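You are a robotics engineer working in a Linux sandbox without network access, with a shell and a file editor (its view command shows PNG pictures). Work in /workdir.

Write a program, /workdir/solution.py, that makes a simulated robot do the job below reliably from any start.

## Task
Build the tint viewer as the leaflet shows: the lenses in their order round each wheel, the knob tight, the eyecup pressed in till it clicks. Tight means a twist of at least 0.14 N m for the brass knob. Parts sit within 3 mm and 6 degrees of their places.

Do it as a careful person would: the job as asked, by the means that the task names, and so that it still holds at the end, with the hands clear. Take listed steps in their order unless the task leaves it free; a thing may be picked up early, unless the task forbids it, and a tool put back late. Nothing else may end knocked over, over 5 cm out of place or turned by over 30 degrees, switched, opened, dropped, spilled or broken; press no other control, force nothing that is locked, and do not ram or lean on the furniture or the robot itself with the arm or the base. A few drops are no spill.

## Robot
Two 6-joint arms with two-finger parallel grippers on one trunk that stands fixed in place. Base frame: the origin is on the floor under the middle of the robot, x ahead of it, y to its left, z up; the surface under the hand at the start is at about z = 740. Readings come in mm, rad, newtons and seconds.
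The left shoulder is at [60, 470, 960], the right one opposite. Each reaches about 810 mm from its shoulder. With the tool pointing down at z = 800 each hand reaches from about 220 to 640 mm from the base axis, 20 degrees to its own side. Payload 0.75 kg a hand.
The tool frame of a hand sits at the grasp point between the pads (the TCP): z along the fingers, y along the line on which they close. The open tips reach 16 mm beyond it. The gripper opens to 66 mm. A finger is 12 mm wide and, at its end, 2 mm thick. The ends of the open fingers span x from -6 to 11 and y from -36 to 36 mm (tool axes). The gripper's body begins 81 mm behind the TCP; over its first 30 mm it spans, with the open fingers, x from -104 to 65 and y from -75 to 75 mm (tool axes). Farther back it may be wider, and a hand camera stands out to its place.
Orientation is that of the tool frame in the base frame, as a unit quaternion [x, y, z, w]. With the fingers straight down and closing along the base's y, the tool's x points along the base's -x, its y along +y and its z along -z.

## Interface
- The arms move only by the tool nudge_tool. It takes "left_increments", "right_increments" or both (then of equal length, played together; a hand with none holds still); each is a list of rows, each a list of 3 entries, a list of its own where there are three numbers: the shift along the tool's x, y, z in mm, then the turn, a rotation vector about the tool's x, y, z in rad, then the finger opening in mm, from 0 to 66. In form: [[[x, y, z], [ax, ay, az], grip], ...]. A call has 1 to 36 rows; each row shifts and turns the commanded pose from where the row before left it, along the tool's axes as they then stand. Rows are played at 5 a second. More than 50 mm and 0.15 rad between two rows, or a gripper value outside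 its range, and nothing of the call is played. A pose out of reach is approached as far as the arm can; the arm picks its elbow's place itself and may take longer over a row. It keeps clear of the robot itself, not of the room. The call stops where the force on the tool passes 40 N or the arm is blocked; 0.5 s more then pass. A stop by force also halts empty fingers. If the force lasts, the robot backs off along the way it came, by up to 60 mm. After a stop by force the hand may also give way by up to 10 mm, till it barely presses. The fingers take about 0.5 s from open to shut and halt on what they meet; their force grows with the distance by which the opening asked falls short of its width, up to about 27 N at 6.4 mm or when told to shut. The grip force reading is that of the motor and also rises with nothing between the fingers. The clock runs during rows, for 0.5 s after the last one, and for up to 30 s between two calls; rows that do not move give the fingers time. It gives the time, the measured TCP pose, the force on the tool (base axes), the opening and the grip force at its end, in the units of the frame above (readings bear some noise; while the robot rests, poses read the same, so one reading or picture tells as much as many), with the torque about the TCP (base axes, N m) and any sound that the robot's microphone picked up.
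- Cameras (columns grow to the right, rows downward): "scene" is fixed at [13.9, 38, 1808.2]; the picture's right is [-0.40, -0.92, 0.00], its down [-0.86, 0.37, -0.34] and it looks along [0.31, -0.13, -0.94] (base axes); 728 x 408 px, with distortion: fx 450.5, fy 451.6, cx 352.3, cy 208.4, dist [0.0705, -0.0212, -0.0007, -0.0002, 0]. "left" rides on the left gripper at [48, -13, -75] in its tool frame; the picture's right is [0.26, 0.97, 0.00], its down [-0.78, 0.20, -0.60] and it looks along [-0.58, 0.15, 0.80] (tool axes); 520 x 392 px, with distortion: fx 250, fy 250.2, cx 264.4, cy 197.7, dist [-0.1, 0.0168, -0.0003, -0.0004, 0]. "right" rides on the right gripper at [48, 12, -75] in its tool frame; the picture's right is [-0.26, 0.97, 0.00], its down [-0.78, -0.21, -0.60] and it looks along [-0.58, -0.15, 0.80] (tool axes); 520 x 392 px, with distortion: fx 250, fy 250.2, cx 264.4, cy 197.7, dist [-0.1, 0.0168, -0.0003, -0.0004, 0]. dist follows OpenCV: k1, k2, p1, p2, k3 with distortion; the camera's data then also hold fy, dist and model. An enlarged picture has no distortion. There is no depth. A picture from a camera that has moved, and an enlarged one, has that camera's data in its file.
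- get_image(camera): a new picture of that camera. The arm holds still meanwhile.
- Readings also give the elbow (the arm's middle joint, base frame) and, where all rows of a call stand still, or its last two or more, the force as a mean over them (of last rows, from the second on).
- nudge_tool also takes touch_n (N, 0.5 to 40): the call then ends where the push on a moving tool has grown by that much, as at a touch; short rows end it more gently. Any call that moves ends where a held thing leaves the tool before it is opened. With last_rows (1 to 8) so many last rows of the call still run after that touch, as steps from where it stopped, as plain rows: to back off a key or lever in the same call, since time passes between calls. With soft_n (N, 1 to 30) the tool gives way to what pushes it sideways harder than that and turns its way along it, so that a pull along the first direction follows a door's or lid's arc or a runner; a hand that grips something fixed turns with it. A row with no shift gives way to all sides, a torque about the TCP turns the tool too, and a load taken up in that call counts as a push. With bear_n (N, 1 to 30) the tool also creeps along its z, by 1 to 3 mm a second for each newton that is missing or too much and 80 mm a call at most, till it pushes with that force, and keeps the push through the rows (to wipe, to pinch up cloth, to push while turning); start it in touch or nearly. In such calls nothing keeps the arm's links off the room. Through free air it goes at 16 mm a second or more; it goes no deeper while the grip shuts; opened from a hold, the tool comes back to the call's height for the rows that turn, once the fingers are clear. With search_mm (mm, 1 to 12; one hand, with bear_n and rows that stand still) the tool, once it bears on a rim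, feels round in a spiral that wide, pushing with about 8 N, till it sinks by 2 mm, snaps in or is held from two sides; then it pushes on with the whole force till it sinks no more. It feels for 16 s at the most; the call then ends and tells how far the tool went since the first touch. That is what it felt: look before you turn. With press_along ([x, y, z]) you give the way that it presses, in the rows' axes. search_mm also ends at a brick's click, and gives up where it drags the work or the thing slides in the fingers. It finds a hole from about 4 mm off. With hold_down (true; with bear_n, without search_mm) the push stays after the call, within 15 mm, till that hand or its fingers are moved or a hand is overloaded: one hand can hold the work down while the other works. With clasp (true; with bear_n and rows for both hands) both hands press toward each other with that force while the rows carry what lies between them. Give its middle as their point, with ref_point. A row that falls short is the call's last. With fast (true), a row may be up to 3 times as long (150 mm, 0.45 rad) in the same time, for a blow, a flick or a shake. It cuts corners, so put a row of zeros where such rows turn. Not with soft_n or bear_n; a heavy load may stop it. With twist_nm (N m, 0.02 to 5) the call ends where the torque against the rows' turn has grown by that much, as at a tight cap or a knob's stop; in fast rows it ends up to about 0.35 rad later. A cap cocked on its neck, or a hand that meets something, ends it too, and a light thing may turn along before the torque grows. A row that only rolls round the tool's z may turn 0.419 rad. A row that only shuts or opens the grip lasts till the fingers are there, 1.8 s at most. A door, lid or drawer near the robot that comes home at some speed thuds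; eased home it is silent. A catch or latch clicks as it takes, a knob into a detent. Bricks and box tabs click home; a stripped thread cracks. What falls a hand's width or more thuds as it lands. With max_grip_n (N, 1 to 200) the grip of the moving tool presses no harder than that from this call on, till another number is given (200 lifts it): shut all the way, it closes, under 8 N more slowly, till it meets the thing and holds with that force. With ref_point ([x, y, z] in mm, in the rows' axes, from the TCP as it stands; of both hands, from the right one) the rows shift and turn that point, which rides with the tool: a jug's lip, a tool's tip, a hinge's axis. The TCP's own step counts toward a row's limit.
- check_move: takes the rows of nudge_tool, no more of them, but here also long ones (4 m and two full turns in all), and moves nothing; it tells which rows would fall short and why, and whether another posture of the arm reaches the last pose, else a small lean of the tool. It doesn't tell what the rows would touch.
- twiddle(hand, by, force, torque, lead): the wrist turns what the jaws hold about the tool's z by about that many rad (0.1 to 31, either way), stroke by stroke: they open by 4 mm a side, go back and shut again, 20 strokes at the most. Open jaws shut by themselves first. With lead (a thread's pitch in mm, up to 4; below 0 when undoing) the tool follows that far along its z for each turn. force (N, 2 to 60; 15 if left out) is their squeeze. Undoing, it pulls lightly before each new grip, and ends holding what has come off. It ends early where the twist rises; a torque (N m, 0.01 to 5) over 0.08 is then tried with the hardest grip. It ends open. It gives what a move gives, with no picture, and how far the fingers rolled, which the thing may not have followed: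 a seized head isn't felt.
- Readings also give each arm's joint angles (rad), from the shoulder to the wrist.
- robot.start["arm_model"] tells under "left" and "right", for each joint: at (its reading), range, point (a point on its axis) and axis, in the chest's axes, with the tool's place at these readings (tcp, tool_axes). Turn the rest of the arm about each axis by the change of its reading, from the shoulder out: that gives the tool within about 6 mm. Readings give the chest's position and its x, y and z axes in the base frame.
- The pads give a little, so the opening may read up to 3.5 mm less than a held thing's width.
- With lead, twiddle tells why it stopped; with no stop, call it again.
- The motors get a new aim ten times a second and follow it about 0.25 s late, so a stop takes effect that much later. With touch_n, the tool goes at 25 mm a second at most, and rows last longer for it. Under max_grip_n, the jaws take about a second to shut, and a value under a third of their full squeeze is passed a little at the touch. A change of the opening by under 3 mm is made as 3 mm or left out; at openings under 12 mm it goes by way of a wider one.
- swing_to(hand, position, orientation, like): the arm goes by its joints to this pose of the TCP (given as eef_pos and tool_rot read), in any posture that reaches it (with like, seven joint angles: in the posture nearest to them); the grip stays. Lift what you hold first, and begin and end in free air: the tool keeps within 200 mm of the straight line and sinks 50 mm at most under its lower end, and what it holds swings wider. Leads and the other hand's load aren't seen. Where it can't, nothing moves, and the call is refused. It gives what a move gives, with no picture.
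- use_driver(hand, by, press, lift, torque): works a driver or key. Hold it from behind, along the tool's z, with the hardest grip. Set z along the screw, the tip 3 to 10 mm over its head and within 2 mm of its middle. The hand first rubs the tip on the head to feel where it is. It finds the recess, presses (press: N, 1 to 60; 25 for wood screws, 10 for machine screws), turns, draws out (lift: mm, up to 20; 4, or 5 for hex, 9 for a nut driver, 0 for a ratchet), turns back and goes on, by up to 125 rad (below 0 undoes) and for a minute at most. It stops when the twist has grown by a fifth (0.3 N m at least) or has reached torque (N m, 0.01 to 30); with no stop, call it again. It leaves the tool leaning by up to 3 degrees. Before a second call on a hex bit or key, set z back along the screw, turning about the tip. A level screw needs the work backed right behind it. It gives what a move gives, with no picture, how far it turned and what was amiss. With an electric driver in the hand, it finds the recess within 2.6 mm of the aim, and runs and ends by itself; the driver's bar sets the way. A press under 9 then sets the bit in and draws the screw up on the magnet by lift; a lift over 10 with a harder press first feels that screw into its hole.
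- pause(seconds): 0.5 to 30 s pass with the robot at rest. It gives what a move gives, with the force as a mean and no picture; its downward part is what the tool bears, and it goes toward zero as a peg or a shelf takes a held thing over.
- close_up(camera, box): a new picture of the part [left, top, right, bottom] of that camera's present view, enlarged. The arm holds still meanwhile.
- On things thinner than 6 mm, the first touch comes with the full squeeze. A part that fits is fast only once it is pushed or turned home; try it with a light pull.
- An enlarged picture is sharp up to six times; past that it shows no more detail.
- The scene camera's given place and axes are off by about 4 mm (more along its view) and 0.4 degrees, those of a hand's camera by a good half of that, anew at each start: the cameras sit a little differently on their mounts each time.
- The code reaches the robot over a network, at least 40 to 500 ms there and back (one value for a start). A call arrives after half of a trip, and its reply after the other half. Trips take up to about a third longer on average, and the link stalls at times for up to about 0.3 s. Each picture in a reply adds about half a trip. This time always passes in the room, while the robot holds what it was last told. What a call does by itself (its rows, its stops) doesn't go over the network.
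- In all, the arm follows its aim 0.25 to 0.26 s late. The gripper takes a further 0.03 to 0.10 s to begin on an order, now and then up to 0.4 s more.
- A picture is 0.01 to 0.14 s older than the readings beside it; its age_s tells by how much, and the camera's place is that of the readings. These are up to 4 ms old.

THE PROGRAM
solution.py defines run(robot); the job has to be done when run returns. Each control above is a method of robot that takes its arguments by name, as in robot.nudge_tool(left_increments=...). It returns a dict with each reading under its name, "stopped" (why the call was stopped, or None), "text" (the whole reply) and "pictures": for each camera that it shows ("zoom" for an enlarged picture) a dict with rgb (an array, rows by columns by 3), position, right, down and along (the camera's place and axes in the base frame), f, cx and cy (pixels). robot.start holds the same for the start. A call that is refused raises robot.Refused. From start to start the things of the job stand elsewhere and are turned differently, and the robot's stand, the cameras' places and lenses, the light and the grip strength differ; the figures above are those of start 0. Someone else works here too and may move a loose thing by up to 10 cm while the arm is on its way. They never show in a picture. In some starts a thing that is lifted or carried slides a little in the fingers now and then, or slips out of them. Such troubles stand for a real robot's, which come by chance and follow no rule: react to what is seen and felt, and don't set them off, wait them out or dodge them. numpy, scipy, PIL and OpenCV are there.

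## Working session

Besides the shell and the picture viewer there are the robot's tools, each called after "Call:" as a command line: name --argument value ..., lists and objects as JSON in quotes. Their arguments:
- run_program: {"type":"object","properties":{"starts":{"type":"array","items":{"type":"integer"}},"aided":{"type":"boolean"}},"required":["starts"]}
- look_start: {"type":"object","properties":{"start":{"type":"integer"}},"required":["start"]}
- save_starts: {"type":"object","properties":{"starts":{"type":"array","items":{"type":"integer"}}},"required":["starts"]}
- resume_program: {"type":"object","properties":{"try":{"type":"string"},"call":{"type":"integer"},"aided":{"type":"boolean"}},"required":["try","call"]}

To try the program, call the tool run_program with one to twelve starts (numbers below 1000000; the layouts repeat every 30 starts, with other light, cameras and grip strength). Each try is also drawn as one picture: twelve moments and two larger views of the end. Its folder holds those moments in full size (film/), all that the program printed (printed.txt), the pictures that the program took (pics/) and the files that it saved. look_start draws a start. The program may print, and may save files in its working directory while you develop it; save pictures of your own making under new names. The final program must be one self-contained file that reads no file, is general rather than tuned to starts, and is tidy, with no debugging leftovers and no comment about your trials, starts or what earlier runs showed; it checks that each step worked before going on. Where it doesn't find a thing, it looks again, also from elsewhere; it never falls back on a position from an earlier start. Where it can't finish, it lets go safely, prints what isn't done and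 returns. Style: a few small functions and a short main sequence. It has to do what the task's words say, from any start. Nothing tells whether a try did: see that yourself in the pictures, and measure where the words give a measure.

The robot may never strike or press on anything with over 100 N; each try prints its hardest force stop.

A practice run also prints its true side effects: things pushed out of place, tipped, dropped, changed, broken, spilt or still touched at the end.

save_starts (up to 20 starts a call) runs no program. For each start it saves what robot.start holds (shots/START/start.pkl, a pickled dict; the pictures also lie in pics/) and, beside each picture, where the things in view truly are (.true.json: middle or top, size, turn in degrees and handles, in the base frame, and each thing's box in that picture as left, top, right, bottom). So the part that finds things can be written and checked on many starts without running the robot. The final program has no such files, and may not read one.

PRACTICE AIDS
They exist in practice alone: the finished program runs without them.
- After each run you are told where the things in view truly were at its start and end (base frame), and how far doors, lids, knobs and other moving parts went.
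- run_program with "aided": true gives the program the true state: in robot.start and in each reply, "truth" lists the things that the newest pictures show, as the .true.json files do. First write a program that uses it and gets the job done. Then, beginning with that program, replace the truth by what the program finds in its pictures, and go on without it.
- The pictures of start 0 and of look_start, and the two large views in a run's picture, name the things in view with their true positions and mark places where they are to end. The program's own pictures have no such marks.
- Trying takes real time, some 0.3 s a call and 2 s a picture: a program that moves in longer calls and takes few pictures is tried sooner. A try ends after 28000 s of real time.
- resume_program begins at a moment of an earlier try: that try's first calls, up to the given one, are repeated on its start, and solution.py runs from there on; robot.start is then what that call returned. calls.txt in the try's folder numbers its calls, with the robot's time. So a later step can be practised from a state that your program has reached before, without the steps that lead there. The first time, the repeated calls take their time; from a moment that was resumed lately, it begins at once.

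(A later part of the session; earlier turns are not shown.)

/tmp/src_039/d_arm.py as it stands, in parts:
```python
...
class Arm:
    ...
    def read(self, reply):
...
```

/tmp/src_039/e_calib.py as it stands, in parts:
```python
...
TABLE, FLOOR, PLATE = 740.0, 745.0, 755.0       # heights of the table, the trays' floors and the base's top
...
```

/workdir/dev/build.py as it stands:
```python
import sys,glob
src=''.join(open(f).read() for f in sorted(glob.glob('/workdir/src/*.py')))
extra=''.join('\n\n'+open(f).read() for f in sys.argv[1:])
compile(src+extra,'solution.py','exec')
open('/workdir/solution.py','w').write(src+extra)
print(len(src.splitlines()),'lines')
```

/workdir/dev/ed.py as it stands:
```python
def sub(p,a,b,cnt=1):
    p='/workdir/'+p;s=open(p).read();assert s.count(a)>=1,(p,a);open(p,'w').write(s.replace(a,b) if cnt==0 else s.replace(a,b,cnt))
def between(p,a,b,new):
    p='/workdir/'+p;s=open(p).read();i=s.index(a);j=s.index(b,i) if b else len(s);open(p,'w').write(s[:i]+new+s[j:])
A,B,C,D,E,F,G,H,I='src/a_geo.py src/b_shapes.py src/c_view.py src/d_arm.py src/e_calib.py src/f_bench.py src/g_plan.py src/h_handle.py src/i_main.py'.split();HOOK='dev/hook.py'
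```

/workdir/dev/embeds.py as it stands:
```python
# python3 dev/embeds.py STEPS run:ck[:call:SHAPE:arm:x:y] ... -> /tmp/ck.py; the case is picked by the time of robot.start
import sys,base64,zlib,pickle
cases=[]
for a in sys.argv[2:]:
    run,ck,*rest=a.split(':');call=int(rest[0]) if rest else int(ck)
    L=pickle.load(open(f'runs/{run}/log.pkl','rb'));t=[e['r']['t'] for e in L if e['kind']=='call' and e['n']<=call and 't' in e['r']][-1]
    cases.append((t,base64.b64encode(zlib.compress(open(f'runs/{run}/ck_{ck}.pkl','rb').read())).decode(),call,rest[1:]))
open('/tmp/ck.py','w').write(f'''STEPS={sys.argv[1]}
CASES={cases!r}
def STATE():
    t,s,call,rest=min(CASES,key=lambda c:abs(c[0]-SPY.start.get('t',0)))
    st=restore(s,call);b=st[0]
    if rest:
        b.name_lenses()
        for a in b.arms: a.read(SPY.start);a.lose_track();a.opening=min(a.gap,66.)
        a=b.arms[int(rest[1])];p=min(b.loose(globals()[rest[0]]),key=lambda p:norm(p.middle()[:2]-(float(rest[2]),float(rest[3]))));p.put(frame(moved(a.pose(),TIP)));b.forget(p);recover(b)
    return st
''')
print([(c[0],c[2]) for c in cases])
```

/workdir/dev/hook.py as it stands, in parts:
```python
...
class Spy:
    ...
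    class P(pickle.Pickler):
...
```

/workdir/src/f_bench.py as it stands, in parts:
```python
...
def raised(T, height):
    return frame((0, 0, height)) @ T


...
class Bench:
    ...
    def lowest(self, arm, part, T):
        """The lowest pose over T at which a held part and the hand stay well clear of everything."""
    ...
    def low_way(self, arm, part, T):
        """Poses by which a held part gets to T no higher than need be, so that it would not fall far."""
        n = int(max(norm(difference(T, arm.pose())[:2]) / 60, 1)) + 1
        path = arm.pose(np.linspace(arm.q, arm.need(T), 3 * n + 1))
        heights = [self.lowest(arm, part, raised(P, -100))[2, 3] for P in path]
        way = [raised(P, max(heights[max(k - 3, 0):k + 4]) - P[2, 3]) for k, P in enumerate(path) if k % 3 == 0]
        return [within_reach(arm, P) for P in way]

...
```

```bash
cd /workdir && cat src/d_arm.py src/e_calib.py src/g_plan.py
```

```text
# ---------------------------------------------------------------- arms

JOINTS = [0, 1, 3, 4, 5, 6]            # the readings hold a seventh joint that never moves
DOWN = frame(turn=(0, np.pi, 0))
WRIST = np.array([0.0, 0.0, -200.0])   # in the tool frame
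STRAIGHT = 606.0                       # from the shoulder to the wrist when the arm is stretched out
STIFFNESS = np.array([45, 250, 170, 10, 90, 6])        # of the joints, in N m per rad
# Expected size of an arm's errors: joint zeros, sag under weight, the shoulder's mount, the gripper's mount.
ERRORS = np.r_[0.03, 0.015, 0.02, 0.08, 0.03, 0.08, 1e-6, 0.01, 0.015, 0.05, 0.04, 1e-6,
               4, 4, 4, 0.007, 0.007, 0.007, 0.5, 0.5, 2, 0.004, 0.004, 0.004]


class Mishap(Exception):
    """Something went wrong, and may be tried again."""


class Unfinished(Exception):
    """The job cannot go on."""


def hand_pose(tip, facing, lean=0.0):
    """The tool with its fingers' ends at a point, its camera looking along `facing`, leaning that way too."""
    return upright(*tip, facing) @ frame(turn=(0, -lean, 0)) @ DOWN @ frame(-TIP)


class Arm:
    """One arm: its calibrated kinematics, moves that make up for friction, its gripper and its camera."""

    def __init__(self, robot, side):
        self.robot, self.side = robot, side
        model = robot.start["arm_model"][side]
        chest = np.array(robot.start["chest position"])
        self.rest, self.limits = np.array(model["at"])[JOINTS], np.array(model["range"])[JOINTS]
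        self.points, axes = np.array(model["point"])[JOINTS] + chest, np.array(model["axis"])[JOINTS]
        self.axes, self.shoulder = axes / norm(axes, axis=1, keepdims=True), self.points[1]
        self.twists = np.zeros((6, 4, 4))
        self.twists[:, :3, :3] = np.cross(np.eye(3), self.axes[:, None])
        self.twists[:, :3, 3] = np.cross(self.points, self.axes)
        self.home = frame(model["tcp"] + chest)
        self.home[:3, :3] = Rotation.from_matrix(np.transpose(model["tool_axes"])).as_matrix()
        picture = robot.start["pictures"][side]
        self.optics = dict(picture, rgb=None, size=picture["rgb"].shape[1::-1])
        self.camera = self.given_camera = inv(self.home) @ camera_pose(picture)
        self.mirror = np.sign(self.axes[5] @ self.home[:3, 2])        # the two arms count their rolls opposite ways
        self.errors, self.opening, self.clicked = np.zeros(len(ERRORS)), 66.0, False
        self.read(robot.start)
        self.sync()

    def read(self, reply):
        self.q = np.array(reply[self.side + "_joint angles"])[JOINTS]
        self.gap, self.force = reply[self.side + "_finger_gap"], np.array(reply[self.side + "_ft_force"])
        self.twist = reply[self.side + "_torque"][2]
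        self.clicked |= any(sound in str(reply.get("heard")) for sound in ("click", "snap"))
        tool = frame(reply[self.side + "_eef_pos"], Rotation.from_quat(reply[self.side + "_tool_rot"]).as_rotvec())
        self.refine(tool, 0.0008)
        if reply["stopped"]:
            self.lose_track()

    def lose_track(self):
        self.aim, self.bias, self.synced = self.q.copy(), np.zeros(6), False

    def sync(self):
        """Rows are steps from a command that cannot be read; this sets it to a known one. Only in free air."""
        self.bias, self.synced = np.zeros(6), True
        self.aim = self.q + self.lag(self.q, 0)
        T, like = self.nominal(self.aim), np.insert(self.aim, 2, 0).tolist()
        orientation = Rotation.from_matrix(T[:3, :3]).as_quat().tolist()
        self.read(self.robot.swing_to(hand=self.side, position=T[:3, 3].tolist(), orientation=orientation, like=like))

    def refine(self, tool, rough):
        """Sharpens the joint readings by the finer reading of the tool's pose, whose turn is good to `rough`."""
        weight = 1 / np.array([0.06, 0.06, 0.06, rough, rough, rough])
        rates = np.vstack([self.rates(self.nominal, self.q) * weight[:, None], np.eye(6) / 0.0007])
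        miss = np.r_[difference(tool, self.nominal(self.q)) * weight, np.zeros(6)]
        self.q = self.q + np.linalg.lstsq(rates, miss, None)[0]

    @staticmethod
    def rates(pose_of, q):
        """How the tool shifts and turns with each joint."""
        poses = pose_of(q + 1e-5 * np.eye(7, 6, -1))
        return difference(poses[1:], poses[0]).T / 1e-5

    def links(self, q):
        angle = (q - self.rest)[..., None, None]
        turns = np.eye(4) + np.sin(angle) * self.twists + (1 - np.cos(angle)) * (self.twists @ self.twists)
        return np.stack(list(itertools.accumulate(np.moveaxis(turns, -3, 0), np.matmul)), -3)

    def nominal(self, q):
        """The tool's pose as the robot reckons it."""
        return self.links(q)[..., 5, :, :] @ self.home

    def pose(self, q=None, errors=None):
        """The tool's true pose."""
        q, e = self.q if q is None else q, self.errors if errors is None else errors
        links = self.links(q)
        weight = (links[..., 5, :, :] @ self.home @ (0, 0, -130, 1))[..., None, :3]
        axes, points = ((links[..., :3, :3] @ v[..., None])[..., 0] for v in (self.axes, self.points))
        lever = np.cross(axes, weight - points - links[..., :3, 3])[..., 2] / 500
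        mount = frame(self.shoulder + e[12:15], e[15:18]) @ frame(-self.shoulder)
        return mount @ self.nominal(q + e[:6] + e[6:12] * lever) @ frame(e[18:21], e[21:])

    def bearing(self, point):
        return np.arctan2(*(point[:2] - self.shoulder[:2])[::-1])

    def stretch(self, T):
        """How far the wrist is from the shoulder, for a pose or an array of poses."""
        return norm(T[..., :3, :3] @ WRIST + T[..., :3, 3] - self.shoulder, axis=-1)

    def posture(self, T):
        """Roughly the joint readings for a pose, or for an array of poses."""
        x, y, z = np.moveaxis(T[..., :3, :3] @ WRIST + T[..., :3, 3] - self.shoulder, -1, 0)
        bend, q = np.arccos(np.minimum(self.stretch(T) / STRAIGHT, 1)), np.zeros((*x.shape, 6))
        q[..., 0] = np.sign(self.axes[0, 2]) * np.arctan2(y, x)
        q[..., 1], q[..., 2] = 1.39 - np.arctan2(z, np.hypot(x, y)) - bend, 0.195 + 2 * bend
        R = self.nominal(q)[..., :3, :3].swapaxes(-1, -2) @ T[..., :3, :3]
        q[..., 3] = self.mirror * np.arctan2(R[..., 1, 2], R[..., 0, 2])
        q[..., 4] = np.arccos(R[..., 2, 2].clip(-1, 1))
        q[..., 5] = self.mirror * np.arctan2(R[..., 2, 1], -R[..., 2, 0])
        return q - self.errors[:6]

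    def joints(self, T):
        """The readings at which the tool truly has this pose; None if it is out of reach or the wrist would lock."""
        q = self.posture(T)
        for _ in range(25):
            q[2] = max(q[2], 0.25)
            step = np.linalg.solve(self.rates(self.pose, q), difference(T, self.pose(q)))
            q = q + step * min(1, 0.4 / (abs(step).max() + 1e-12))
            if abs(step).max() < 1e-5:
                inside = np.all((q > self.limits[:, 0] + 0.04) & (q < self.limits[:, 1] - 0.04))
                return q if inside and q[4] > 0.15 else None
        return None

    def need(self, T):
        q = self.joints(T)
        if q is None:
            raise Mishap(f"the {self.side} arm cannot reach {T[:3, 3].round()}")
        return q

    def rows(self, aim, pace):
        """Rows that take the command to these joint angles, at about so many mm a row, and end gently."""
        path = self.nominal(np.linspace(self.aim, aim, 9))
        steps = difference(path[1:], path[:-1])
        length = 8 * np.maximum(norm(steps[:, :3], axis=1), 300 * norm(steps[:, 3:], axis=1)).max()
        n = max(2, int(np.ceil(length / pace)))
        path = self.nominal(self.aim + np.r_[np.arange(n), n - 0.3, n][:, None] / n * (aim - self.aim))
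        self.aim, steps = aim, difference(inv(path[:-1]) @ path[1:], np.eye(4))
        return [[step[:3].tolist(), step[3:].tolist(), self.opening] for step in steps]

    def still(self, count=1):
        return [[[0, 0, 0], [0, 0, 0], self.opening]] * count

    def play(self, rows, **options):
        for k in range(0, len(rows), 36):
            reply = self.robot.nudge_tool(**{self.side + "_increments": rows[k:k + 36]}, **options)
            self.read(reply)
            if reply["stopped"] and not ("twist_nm" in options and "torque" in reply["stopped"]):
                raise Mishap(f"the {self.side} arm stopped: {reply['stopped']}")
        return reply

    def lag(self, q, way):
        """How far the aim must lead each joint: its friction when it moves this way, and its sag."""
        out = norm(moved(self.nominal(q), WRIST)[:2] - self.shoulder[:2])
        friction, sag = np.array([[2, 2 + 0.026 * out, 5.5, 1.2, 1.8, 1.2], [0, 0.048 * out - 2.6, 8, 0, 1, 0]]) * 1e-3
        return friction * way - sag + self.bias

    def go(self, *poses, pace=40, learn=0.25):
        """One call through these poses. What the joints then lack goes into the next aims, by the share `learn`."""
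        rows, q = [], self.q
        for goal in [self.need(T) for T in poses]:
            rows += self.rows(goal + self.lag(goal, np.clip((goal - q) / 0.003, -1, 1)), pace)
            q = goal
        self.play(rows)
        if norm(difference(poses[-1], self.pose())[:3]) > 60:
            self.lose_track()
            raise Mishap(f"the {self.side} arm fell short")
        self.bias += learn * np.clip(q - self.q, -0.05 * learn, 0.05 * learn)

    def settle(self, T, tries=3, within=1.3, learn=0.25):
        """Aims at a pose again until the fingers are close to it."""
        for _ in range(tries):
            if norm(difference(T, self.pose()) * (1, 1, 0.5, 20, 20, 20)) > within:
                self.go(T, pace=10, learn=learn)

    def glide(self, T, stride=18.0, learn=0.25):
        """A straight move in short calls, each of which corrects the one before."""
        start = self.pose()
        way = difference(T, start)
        n = int(np.ceil(max(norm(way[:3]), 100 * norm(way[3:])) / stride))
        for k in range(1, n + 1):
            self.go(stepped(start, way * k / n), pace=10, learn=learn)

    def push(self, q, force):
        """Leans on what the fingers touch at these joint angles, straight down, with about so many N."""
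        levers = self.rates(lambda q: self.pose(q) @ frame(TIP), q)[2] / 1000
        self.play(self.rows(q + self.lag(q, np.clip(-levers / 0.1, -1, 1)) - force * levers / STIFFNESS, 5))

    def rolled(self):
        """How far the hand is turned clockwise, as it sees it, on the last joint."""
        return self.aim[5] * self.mirror

    def roll(self, goal, step=0.4, **options):
        """Turns the last joint alone; tells whether the twist stopped it."""
        angle = goal - self.rolled()
        n = int(abs(angle) / step) + 1
        self.aim = self.aim + (0, 0, 0, 0, 0, angle * self.mirror)
        return self.play([[[0, 0, 0], [0, 0, angle / n], self.opening]] * n, **options)["stopped"]

    def grip(self, opening, force=200):
        self.opening = float(opening)
        self.play(self.still(3), max_grip_n=force)

    def look(self, point=None, radius=None):
        """A picture of all that the hand camera sees, or of so many mm around a point."""
        tool, box = self.pose(), np.array([0, 0, *self.optics["size"]], float)
        if point is not None:
            local = moved(inv(tool @ self.camera), point)
            flat, f = local[:2] / local[2], self.optics["f"]
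            bent = flat * (1 + self.optics["dist"][0] * min(flat @ flat, 1))
            middle = bent * f + (self.optics["cx"], self.optics["cy"])
            half = np.minimum(max(radius * f / local[2], 33) * np.array([4 / 3, 1]), box[2:] / 2)
            middle = middle.clip(half, box[2:] - half)
            box = np.r_[middle - half, middle + half]
        picture = self.robot.close_up(camera=self.side, box=box.round(1).tolist())["pictures"]["zoom"]
        self.refine(camera_pose(picture) @ inv(self.given_camera), 0.0001)
        tool = self.pose()
        return View(picture, tool @ self.camera, [moved(tool, body) for body in finger_bodies(self.gap)])

    def vantage(self, point, distance, facing, lean=0.0):
        """The tool's pose from which the point shows between the fingers' ends, so far from the camera."""
        T, eye = hand_pose(point, facing, lean), self.camera[:3, 3]
        return T @ frame((eye - TIP) * (distance / norm(eye - TIP) - 1))


# ---------------------------------------------------------------- calibration

TABLE, FLOOR, PLATE = 740.0, 745.0, 755.0       # heights of the table, the trays' floors and the base's top

AROUND = np.array([(0, 0), (-110, 0), (0, 110), (0, -110), (100, 0)])


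class Calibration:
    """Fits both arms' errors to sightings of marks: parts that lie level at a known height."""

    def __init__(self, arms):
        self.arms, self.marks, self.sightings = arms, [], []
        self.finger_fit = dict.fromkeys(arms, 0.5)

    def add(self, arm, view, T, height, mark=None):
        """Takes in a sighting and gives its mark: a new one if there was none, or if the part must have been moved."""
        seen = (arm, arm.q, inv(view.pose) @ T)
        if mark is not None:
            self.sightings.append((*seen, mark))
            if self.adjust()[-1] < 15:
                return mark
            self.sightings.pop()
        self.marks.append(upright(*T[:2, 3], height, heading(T)))
        self.sightings.append((*seen, len(self.marks) - 1))
        self.adjust()
        return len(self.marks) - 1

    def fingers(self, arm, view):
        """Places the camera relative to the fingers, by the best sighting of them so far."""
        if self.finger_fit[arm] > 0.93:
            return
        slack = np.array([4, 4, 4, 0.002, 0.002, 0.004])
        whole = View(view.picture, view.pose)
        T, quality = whole.locate(finger_edges(arm.gap), view.pose @ inv(arm.given_camera), 7, slack=slack)
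        if quality > self.finger_fit[arm]:
            arm.camera, self.finger_fit[arm] = inv(T) @ view.pose, quality

    def adjust(self):
        """Fits errors and marks anew; gives by how many standard errors each sighting then misses."""
        n = len(ERRORS)
        arms, q, seen, mark = map(np.array, zip(*self.sightings))

        def marks(x):
            return np.array([stepped(T, np.r_[s[:2], 0, 0, 0, s[2] / 100])
                             for T, s in zip(self.marks, x[2 * n:].reshape(-1, 3))])

        def misses(x):
            cameras = np.zeros((len(q), 4, 4))
            for arm, errors in zip(self.arms, x[:2 * n].reshape(2, n) * ERRORS):
                cameras[arms == arm] = arm.pose(q[arms == arm], errors) @ arm.camera
            return difference(cameras @ seen, marks(x)[mark]) / (0.5, 0.5, 0.5, 0.002, 0.002, 0.002)

        x = np.concatenate([arm.errors / ERRORS for arm in self.arms] + [np.zeros(3 * len(self.marks))])
        trust = np.ones((len(q), 1))
        for tolerance in (8, 4, 4):
            x = least_squares(lambda x: np.r_[(misses(x) * trust).ravel(), x[:2 * n], x[2 * n:] / 100], x, max_nfev=6).x
            miss = norm(misses(x), axis=1)
            trust = 1 / np.hypot(1, miss[:, None] / tolerance)
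        for arm, errors in zip(self.arms, x[:2 * n].reshape(2, n) * ERRORS):
            arm.errors = errors
        self.marks = list(marks(x))
        return miss


def reachable(arm, make_pose, lean=0.0):
    """The pose that make_pose gives for the least lean, from this one on, at which the arm is not stretched out."""
    for lean in np.arange(lean, 0.75, 0.05):
        if arm.stretch(make_pose(lean)) < 580:
            break
    return make_pose(lean)


def find_mark(arm, calibration, shape, height, spots):
    """Looks at one spot after the other until the part shows; the arm may not be calibrated yet."""
    for spot in spots:
        point = np.array([*spot, height])
        arm.go(reachable(arm, lambda lean: arm.vantage(point, 380, arm.bearing(point), lean), -0.1))
        view = arm.look()
        calibration.fingers(arm, view)
        T, quality = view.spot(shape, frame(point), 150)
        if quality > 0.45:
            return calibration.add(arm, view, T, height)
    raise Unfinished("a wheel or the base is nowhere to be seen")


def circle_mark(arm, calibration, shape, mark, views):
    """Sights a mark from several (distance, turn, lean), and follows it if someone moves it."""
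    for distance, turn, lean in views:
        known = calibration.marks[mark]
        point = moved(known, (20 if shape is BASE else 0, 0, 0))
        T = reachable(arm, lambda lean: arm.vantage(point, distance, arm.bearing(point) + turn, lean), lean)
        if arm.joints(T) is not None:
            arm.go(T)
            view = arm.look()
            calibration.fingers(arm, view)
            T, quality = view.locate(shape, known, 30, WAVERING, FREE)
            if quality > 0.45:
                mark = calibration.add(arm, view, T, known[2, 3], mark)
            else:
                mark = find_mark(arm, calibration, shape, known[2, 3], point[:2] + AROUND)
    return mark


def calibrate(arms):
    """Calibrates both arms on the wheels and the base; gives the poses of the base and of the wheels."""
    calibration, base, wheels = Calibration(arms), None, []
    for arm in arms:
        arm.go(parking(arm))
    for arm in arms:
        y = 310 * np.sign(arm.shoulder[1])
        wheel = find_mark(arm, calibration, WHEEL, FLOOR, (520, y) + AROUND)
        views = [(290, 1.3, 0), (230, 0.4, 0.35), (230, -0.4, -0.2), (290, -1.3, 0)]
        wheels.append(circle_mark(arm, calibration, WHEEL, wheel, views))
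        if base is None:
            base = find_mark(arm, calibration, BASE, PLATE, calibration.marks[wheel][:2, 3] - (60, y) + AROUND)
        base = circle_mark(arm, calibration, BASE, base, [(300, 0.5, 0), (260, -0.5, 0.3)])
        arm.go(parking(arm))
    return calibration, calibration.marks[base], [calibration.marks[k] for k in wheels]


def parking(arm):
    return hand_pose((290, 0.85 * arm.shoulder[1], 960), 0)


# ---------------------------------------------------------------- planning

LEANS = (0, 0.07, 0.14, 0.21, 0.3, 0.4, 0.5, 0.6, 0.7, 0.8, 0.9)
ANY_LEAN = np.arange(-12, 12) * np.pi / 12
STOPOVER = 3.0                         # the cost of setting a part down on the way, in the units of `efforts`


class Seat(Part):
    """A place for a part, on a parent or on the bench, and how deep the part slides down to it."""

    def __init__(self, parent, local, depth=0.0):
        self.parent, self.local, self.depth = parent, local, depth


def turns(shape):
    """The turns about its own axis that a part may have in the fingers."""
    step = np.pi if shape is BRIDGE else np.pi / 12
    return np.array([upright(0, 0, 0, yaw) for yaw in np.arange(0, 2 * np.pi, step)])


def grips(shape, leans=LEANS):
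    """The ways to hold a part, as tool poses in its frame: a row for each place and lean, a column for each turn."""
    heights = (shape.hold, shape.hold + 4.3, min(2 * shape.middle[2] - 2.5, shape.hold + 10))
    return np.array([turns(shape) @ hand_pose((x + np.clip(8 * np.sin(lean), -4, 4), 0,
                                               np.interp(abs(lean), (0, 1, np.pi), heights)), 0, lean)
                     for x in ((0, -36, 36) if shape is BRIDGE else (0,)) for lean in leans])


def strain(arm, tools, twist=1.3):
    """How awkward these poses are for an arm's joints; infinite if it is stretched out or its wrist may lock."""
    q, stretch = abs(arm.posture(tools)), arm.stretch(tools)
    cost = 0.4 * (q[..., 3] + q[..., 5]) + 6 * np.maximum(0.6 - q[..., 4], 0) + np.maximum(stretch - 560, 0) / 30
    easy = (q < (2.7, 1.15, 3, twist, 2.05, 2.7)).all(-1) & (q[..., 4] > 0.3)
    return np.where(easy & (220 < stretch) & (stretch < 588), cost, np.inf)


def efforts(bench, part, T, holds, rise):
    """For each arm and hold, how awkward it is to hold the part at T and up to `rise` above it."""
    points, tools, gap = bench.obstacles(part, T), T @ holds, part.shape.width + 12
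    corners, lean = np.vstack(gripper_bodies(gap)), np.arccos(-tools[..., 2, 2].clip(-1, 1))
    lowest = (tools[..., 2, :3] @ corners.T + 0.1 * corners[:, 2]).min(-1) + tools[..., 2, 3]
    off_middle = norm((holds[..., :3, :3] @ TIP + holds[..., :3, 3])[..., :2], axis=-1)
    ground = moved(T, part.shape.skin)[:, 2].min()
    cost = np.where(lowest > ground - 3, 3 * lean + 10 * lean ** 2 + off_middle / 30, np.inf)
    cost += sum(10 * (abs((tools - blocked) * (40, 40, 40, 1)).max((-1, -2)) < 14) for blocked in bench.blocked)
    costs = np.array([cost + np.maximum(strain(arm, tools), strain(arm, raised(tools, rise))) for arm in bench.arms])
    for row, column in zip(*np.nonzero(np.isfinite(costs).any(0))):
        costs[:, row, column] += max(5 - clearance(tools[row, column], gap, points), 0) ** 2 / 4
    return costs


def seating(bench, part, seat, holds):
    """The efforts at a seat; in a leaning hand, a part tends to jam on a long way down."""
    jamming = 0.6 * seat.depth * np.maximum(np.arccos(-holds[..., 2, 2].clip(-1, 1)) - 0.3, 0)
    return efforts(bench, part, seat.pose(), holds, seat.depth + 20) + np.minimum(jamming, 12)


def leg(shape, taking, leaving):
    """The cheapest way from one place to another in one grip: its cost, and (arm, row, column there, column here)."""
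    n = taking.shape[-1]
    alike = (np.arange(n)[:, None] - np.arange(n)) * shape.repeat % n == 0
    total = np.where(alike, taking[..., None] + leaving[..., None, :], np.inf)
    choice = np.unravel_index(total.argmin(), total.shape)
    return total[choice], choice


def free_spots(bench, part):
    """Seats on the table and in the trays where a part can be set down."""
    taken = [extent(*thing) for thing in bench.things(part) + bench.stands]
    trays = np.array([extent(TRAY, T) for T in bench.trays])
    yaws = np.arange(0, 2 * np.pi, np.pi / 4) if part.shape is BRIDGE else [0.0]
    places = [moved(T, (*berth, 0))[:2] for T, berth in zip(bench.trays, BERTHS)]
    places += itertools.product(bench.front() + np.arange(70, 330, 35), np.arange(-350, 351, 35))
    for (x, y), yaw in itertools.product(places, yaws):
        own = extent(part.shape, upright(x, y, 0, yaw))
        if min(apart(own, other) for other in taken) > (5 if part.shape is WHEEL else 12):
            if (trays - own).min(1).max() > 14:
                yield Seat(None, upright(x, y, FLOOR, yaw))
            elif (trays.max(0) - own).min() > 0 and min(apart(own, tray) for tray in trays) > 8:
                yield Seat(None, upright(x, y, TABLE, yaw))


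def route(bench, part, seat):
    """How a part best gets on toward its seat: the arm, its hold, and where it goes next; None if there is no way."""
    shape = part.shape
    holds = fresh = grips(shape)
    if part.parent in bench.arms:
        holds = (turns(shape) @ inv(part.local))[None]
        taking = np.full((2, *holds.shape[:2]), np.inf)
        taking[bench.arms.index(part.parent), 0, 0] = 0
    else:
        taking = efforts(bench, part, part.pose(), holds, 55)
    best, choice, stop = *leg(shape, taking, seating(bench, part, seat, holds)), seat
    if best > 8 and np.isfinite(taking).any():
        onward = seating(bench, part, seat, fresh)
        for spot in free_spots(bench, part):
            there = efforts(bench, part, spot.pose(), fresh, 55)
            cost, first = leg(shape, taking, there if holds is fresh else efforts(bench, part, spot.pose(), holds, 55))
            cost += STOPOVER + leg(shape, there, onward)[0]
            if cost < best:
                best, choice, stop = cost, first, spot
    if best > 60:
        return None
    arm, row, start, end = choice
    turn = holds[row, end] @ inv(holds[row, start])
    return bench.arms[arm], holds[row, start], Seat(stop.parent, stop.local @ turn, stop.depth)


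def best_hold(bench, part, holds, rise, *poses):
    """The arm and the hold that suit these poses of a part best."""
    costs = sum(efforts(bench, part, T, holds, rise) for T in poses)
    index, row, column = np.unravel_index(costs.argmin(), costs.shape)
    if costs.min() == np.inf:
        raise Mishap("neither hand can get at it")
    return bench.arms[index], holds[row, column]


def resting_place(bench, arm, part):
    """The tool's pose that sets a held part down on the handiest free spot, as level as the hand can hold it."""
    attitudes = [hand_pose((0, 0, 0), 0, lean) @ part.local for lean in np.arange(-0.7, 0.95, 0.05)]
    for slanted in sorted(attitudes, key=lambda T: -abs(T[2, 2]) - 0.2 * T[2, 2])[::2]:
        points = moved(slanted, part.shape.skin)
        slanted = frame(-np.r_[moved(slanted, part.shape.middle)[:2], points[:, 2].min()]) @ slanted
        holds = (inv(slanted) @ turns(part.shape) @ slanted @ inv(part.local))[None]
        poses = [spot.pose() @ slanted for spot in free_spots(bench, part)]
        costs = np.array([efforts(bench, part, T, holds, 40)[bench.arms.index(arm), 0] for T in poses])
        if costs.min(initial=np.inf) < 30:
            spot, turn = np.unravel_index(costs.argmin(), costs.shape)
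            return poses[spot] @ holds[0, turn]
    raise Mishap("there is no place to set it down")


def meeting(bench, part, giver, taker):
    """A part's pose in the air with its top toward the taker, and the taker's hold, across the giver's fingers."""
    poses = frame((bench.front() + 110, 0, 980), (np.pi / 2 * np.sign(giver.shoulder[1]), 0, 0)) @ turns(part.shape)
    across = np.arctan2(part.local[1, 1], part.local[1, 0])
    holds = np.array([hand_pose((0, 0, part.shape.hold), across + turn) for turn in (0, np.pi)])
    costs = strain(giver, poses @ inv(part.local), 2.8)[:, None] + strain(taker, poses[:, None] @ holds, 2.8)
    row, column = np.unravel_index(costs.argmin(), costs.shape)
    return poses[row], holds[column]


def work_place(bench):
    """The shift along the table that brings the base best within both arms' reach."""
    T = bench.base.pose()
    shifts = np.array(list(itertools.product(np.arange(-200, 41, 5.0), np.arange(-130, 131, 5.0))))
    own, along = extent(BASE, T), shifts @ COMPASS
    allowed = shifts[:, 0] > min(bench.front() - moved(T, BASE.skin)[:, 0].min(), -1)
    for shape, pose in [(TRAY, tray) for tray in bench.trays] + bench.things(*bench.family(bench.base)):
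        other = extent(shape, pose)
        allowed &= apart(own + np.maximum(along, 0), other) > min(10, apart(own, other) - 1)
    near, far = np.sort([norm(T[:2, 3] + shifts - arm.shoulder[:2], axis=1) for arm in bench.arms], 0)
    cost = np.maximum(far, 560) + 3 * np.maximum(near - 530, 0) + 0.2 * norm(shifts, axis=1)
    return shifts[np.where(allowed, cost, np.inf).argmin()]
```

```bash
cd /workdir && python3 - <<'E'
exec(open('dev/ed.py').read())
sub(F,"self.lowest(arm, part, raised(P, -100))[2, 3]","self.lowest(arm, part, raised(P, TABLE - P[2, 3]))[2, 3]")
E
python3 dev/embeds.py 2 039_start133:191 && python3 dev/build.py dev/hook.py /tmp/ck.py && cat dev/faults.py; ls runs | tail -5
```

```text
[(332.5, 191)]
1774 lines
# ---- practice only: lets go of a carried part now and then, to exercise the recovery
RNG=np.random.default_rng();FAULT=dict(bench=None,count=None,done=0);RATE=globals().get('RATE',0.2);MOST=globals().get('MOST',6)
def _cl(r,c,b,a,p,*k):
    global RNG
    if FAULT['bench'] is None: RNG=np.random.default_rng(int(abs(SPY.start['left_eef_pos'][0]*977+SPY.start['pictures']['left']['f']*1e4)))
    FAULT['bench']=b;FAULT['count']=None
    if p is not b.top and FAULT['done']<MOST and RNG.random()<{KNOB:0.9,WHEEL:0.45,EYECUP:0.4,BRIDGE:0.35,SPACER:0.1,LENS:0.04}[p.shape]*(0.15 if p.fallen else 1): FAULT['count']=1
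wrap('close_on',_cl)
_play=Arm.play
def _fplay(s,rows,**o):
    b=FAULT['bench']
    if FAULT['count'] and b.held(s) and len(rows)>11 and s.opening==0:
        FAULT['count']=None;FAULT['done']+=1
        k=int(RNG.integers(2,len(rows)+1));part=b.held(s)
        rows=rows[:k]+[[r[0],r[1],min(s.gap+6,66.)] for r in (rows[k:]+s.still(2))[:2]]
        rows+=[[[0,0,0],[0,0,0],rows[-1][2]]]*2
        _play(s,rows,**o);dbg('FAULT',nm(part.shape),part.name,part.middle().round(),'base',b.base.pose()[:2,3].round());_play(s,s.still(4))
        s.lose_track();raise Mishap('(let go on purpose)')
    return _play(s,rows,**o)
Arm.play=_fplay
039_start135
039_start137
039_start139
040_start130
041_start133
```

Call:
resume_program --try "039_start133" --call 191

```text
start 133: the program ran to its end; ended at 507 s after 76 calls; force stops 0; side effects: none; picture: runs/042_start133/film.png
truly, at the start (base frame, mm): tint viewer base middle [500.0, 23.0, 787.0], turned -84.0 degrees; white spacer middle [339.0, 184.0, 755.0], turned -90.0 degrees; white spacer middle [409.0, 184.0, 755.0], turned -90.0 degrees; white spacer middle [339.0, -144.0, 755.0], turned -90.0 degrees; lens wheel middle [533.0, 330.0, 754.0], turned -90.0 degrees; red tint lens middle [407.0, -274.0, 752.0], turned -90.0 degrees; orange tint lens middle [337.0, 382.0, 752.0], turned -90.0 degrees; yellow tint lens middle [316.0, -206.0, 752.0], turned 4.0 degrees; green tint lens middle [413.0, 256.0, 752.0], turned 173.0 degrees; brown tint lens middle [337.0, 314.0, 752.0], turned -90.0 degrees; grey tint lens middle [401.0, -328.0, 752.0], turned -2.0 degrees; lens wheel middle [533.0, -290.0, 754.0], turned -90.0 degrees; blue tint lens middle [407.0, 382.0, 752.0], turned -90.0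 degrees; teal tint lens middle [337.0, -342.0, 752.0], turned -90.0 degrees; cream tint lens middle [407.0, 314.0, 752.0], turned -90.0 degrees; pink tint lens middle [378.0, -202.0, 752.0], turned 92.0 degrees
truly, at the end (base frame, mm): tint viewer base middle [357.0, 14.0, 787.0], turned -87.0 degrees; white spacer middle [339.0, 184.0, 755.0], turned -90.0 degrees; white spacer middle [409.0, 184.0, 755.0], turned -90.0 degrees; white spacer middle [337.0, 13.0, 760.0], turned -89.0 degrees; lens wheel middle [533.0, 330.0, 754.0], turned -90.0 degrees; red tint lens middle [407.0, -274.0, 752.0], turned -90.0 degrees; orange tint lens middle [337.0, 382.0, 752.0], turned -90.0 degrees; yellow tint lens middle [316.0, -207.0, 752.0], turned 5.0 degrees; green tint lens middle [390.0, 13.0, 771.0], turned 176.0 degrees; brown tint lens middle [337.0, 314.0, 752.0], turned -90.0 degrees; grey tint lens middle [401.0, -328.0, 752.0], turned -2.0 degrees; lens wheel middle [336.0, 13.0, 773.0], turned -31.0 degrees; blue tint lens middle [407.0, 382.0, 752.0], turned -90.0 degrees; teal tint lens middle [337.0, -343.0, 752.0], turned -90.0 degrees; cream tint lens middle [407.0, 314.0, 752.0], turned -90.0 degrees; pink tint lens middle [378.0, -202.0, 752.0], turned 92.0 degrees
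[194] wheel: it is not where it was
[267] real 167 s, cpu 46 s
```

```bash
cd /workdir && cut -c1-170 runs/042_start133/dbg.txt | head -70
```

```text
[191 0s] == checkpoint step 6 wheel
[191 0s] route right lean 0.0 facing 15 79 from [ 536. -286.  745.] to [338.  17. 764.] 
[194 340s]   sight WHEEL NONE 0.18
[194 340s] !! wheel: it is not where it was
[203 354s] inspect WHEEL [338.  17. 764.] 0.21 
[205 366s] tray [4.6 0.1 0. ] [ 0.   0.  -2.3] 0.69
[208 373s] tray [-1.2 -1.5  0. ] [0.  0.  4.6] 0.68
[208 373s] scan [ 536. -286.  745.] (0, True, 0.55)
[212 405s] inspect WHEEL [ 518. -262.  745.] 0.97 + [ 519. -260.  748.] tilt 0.0
[212 405s] route right lean 0.0 facing 16 79 from [ 519. -260.  746.] to [338.  17. 764.] 
[214 409s]   sight WHEEL [ 0.2  0.  -0.2] [ 0. -0. -0.] 0.91
[219 417s]   settle 0 [-0.4 -0.3 -0.7] [-0.1  0.1  0.1]
[220 417s]   sight WHEEL [-0.1  0.2  0.1] [0. 0. 0.] 0.84
[221 419s]   grip 0 gap 29.0 [ 0.1 -0.2 -0.5] [ 0.1 -0.  -0. ]
[224 426s]   hold True [0.4 0.2 0.1] [0.5 0.1 0.2] 0.78 gap 29.0
[225 426s]   work NONE post 0.0 wheel 3.6 [0.23]
[228 435s]   work [ 0.2  0.  -0.1] [0. 0. 0.] post 0.0 wheel 3.6 [0.71]
[231 447s]   work NONE post 0.0 wheel 3.6 [0.24]
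[232 449s]   settle 0 [-0.5 -0.3 -0.4] [0.1 0.  0.1]
[242 467s]   lower 74>73.6(0.5) 68>67.0(0.4) 62>61.3(0.5) 56>59.5(0.6) W56>52.7(0.9) 50>50.9(0.9) 44>43.0(0.6) 32>30.6(0.5) 20>19.5(0.9) 8>7.1(1.1) -2>1.3(0.9) | [-0.8  0
[243 468s]   grip 39 gap 39.0 [ 0.8  0.  -0.9] [ 0.  -0.3  0.1]
[246 472s]   sight WHEEL [-1.1  0.   1.3] [ 0.  -0.   0.4] 0.74
[246 472s] == checkpoint step 7 green lens
[246 472s] route left lean 0.0 facing -30 -26 from [413. 261. 746.] to [392.  21. 764.] 
[249 480s]   sight LENS [-0.9 -0.  -0.7] [-0.  0.  0.] 0.88
[254 487s]   settle 0 [ 0.4 -0.   0.2] [0.1 0.1 0. ]
[255 487s]   sight LENS [ 0.2 -0.1 -0.2] [0. 0. 0.] 0.9
[256 489s]   grip 0 gap 38.4 [0.3 0.1 0.1] [ 0.  -0.  -0.2]
[259 496s]   hold True [0.6 0.2 0.1] [-0. -0. -0.] 0.87 gap 38.4
[260 496s]   work [-0.4  0.   1. ] [0.  0.  0.2] post 0.1 wheel 0.5 [0.47, 0.76]
[261 499s]   settle 0 [ 1.  -0.1  1. ] [-0.1  0.1 -0.1]
[263 502s]   lower 9>10.0(1.0) 3>3.7(1.0) -2>1.0(1.4) | [-0.  -1.4  1. ] [-0.2 -0.  -0.2]
[264 504s]   grip 49 gap 49.4 [-0.3  0.9 -2.3] [0.1 0.1 0. ]
[267 507s]   sight LENS [-0.5 -3.5 -0.1] [0. 0. 0.] 0.82
[267 507s] !! real 167 s, cpu 46 s
```

```bash
cd /workdir && python3 dev/build.py dev/hook.py && python3 dev/lint.py | grep -v "unused local"; rm -rf /tmp/src_043; cp -r src /tmp/src_043; df -h /workdir | tail -1
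```

```text
1774 lines
unused globals {'hole'}
unused methods set()
stored, never read set()
unknown attrs set()
long lines []
/dev/vda        252G  5.8G   76G   8% /
```

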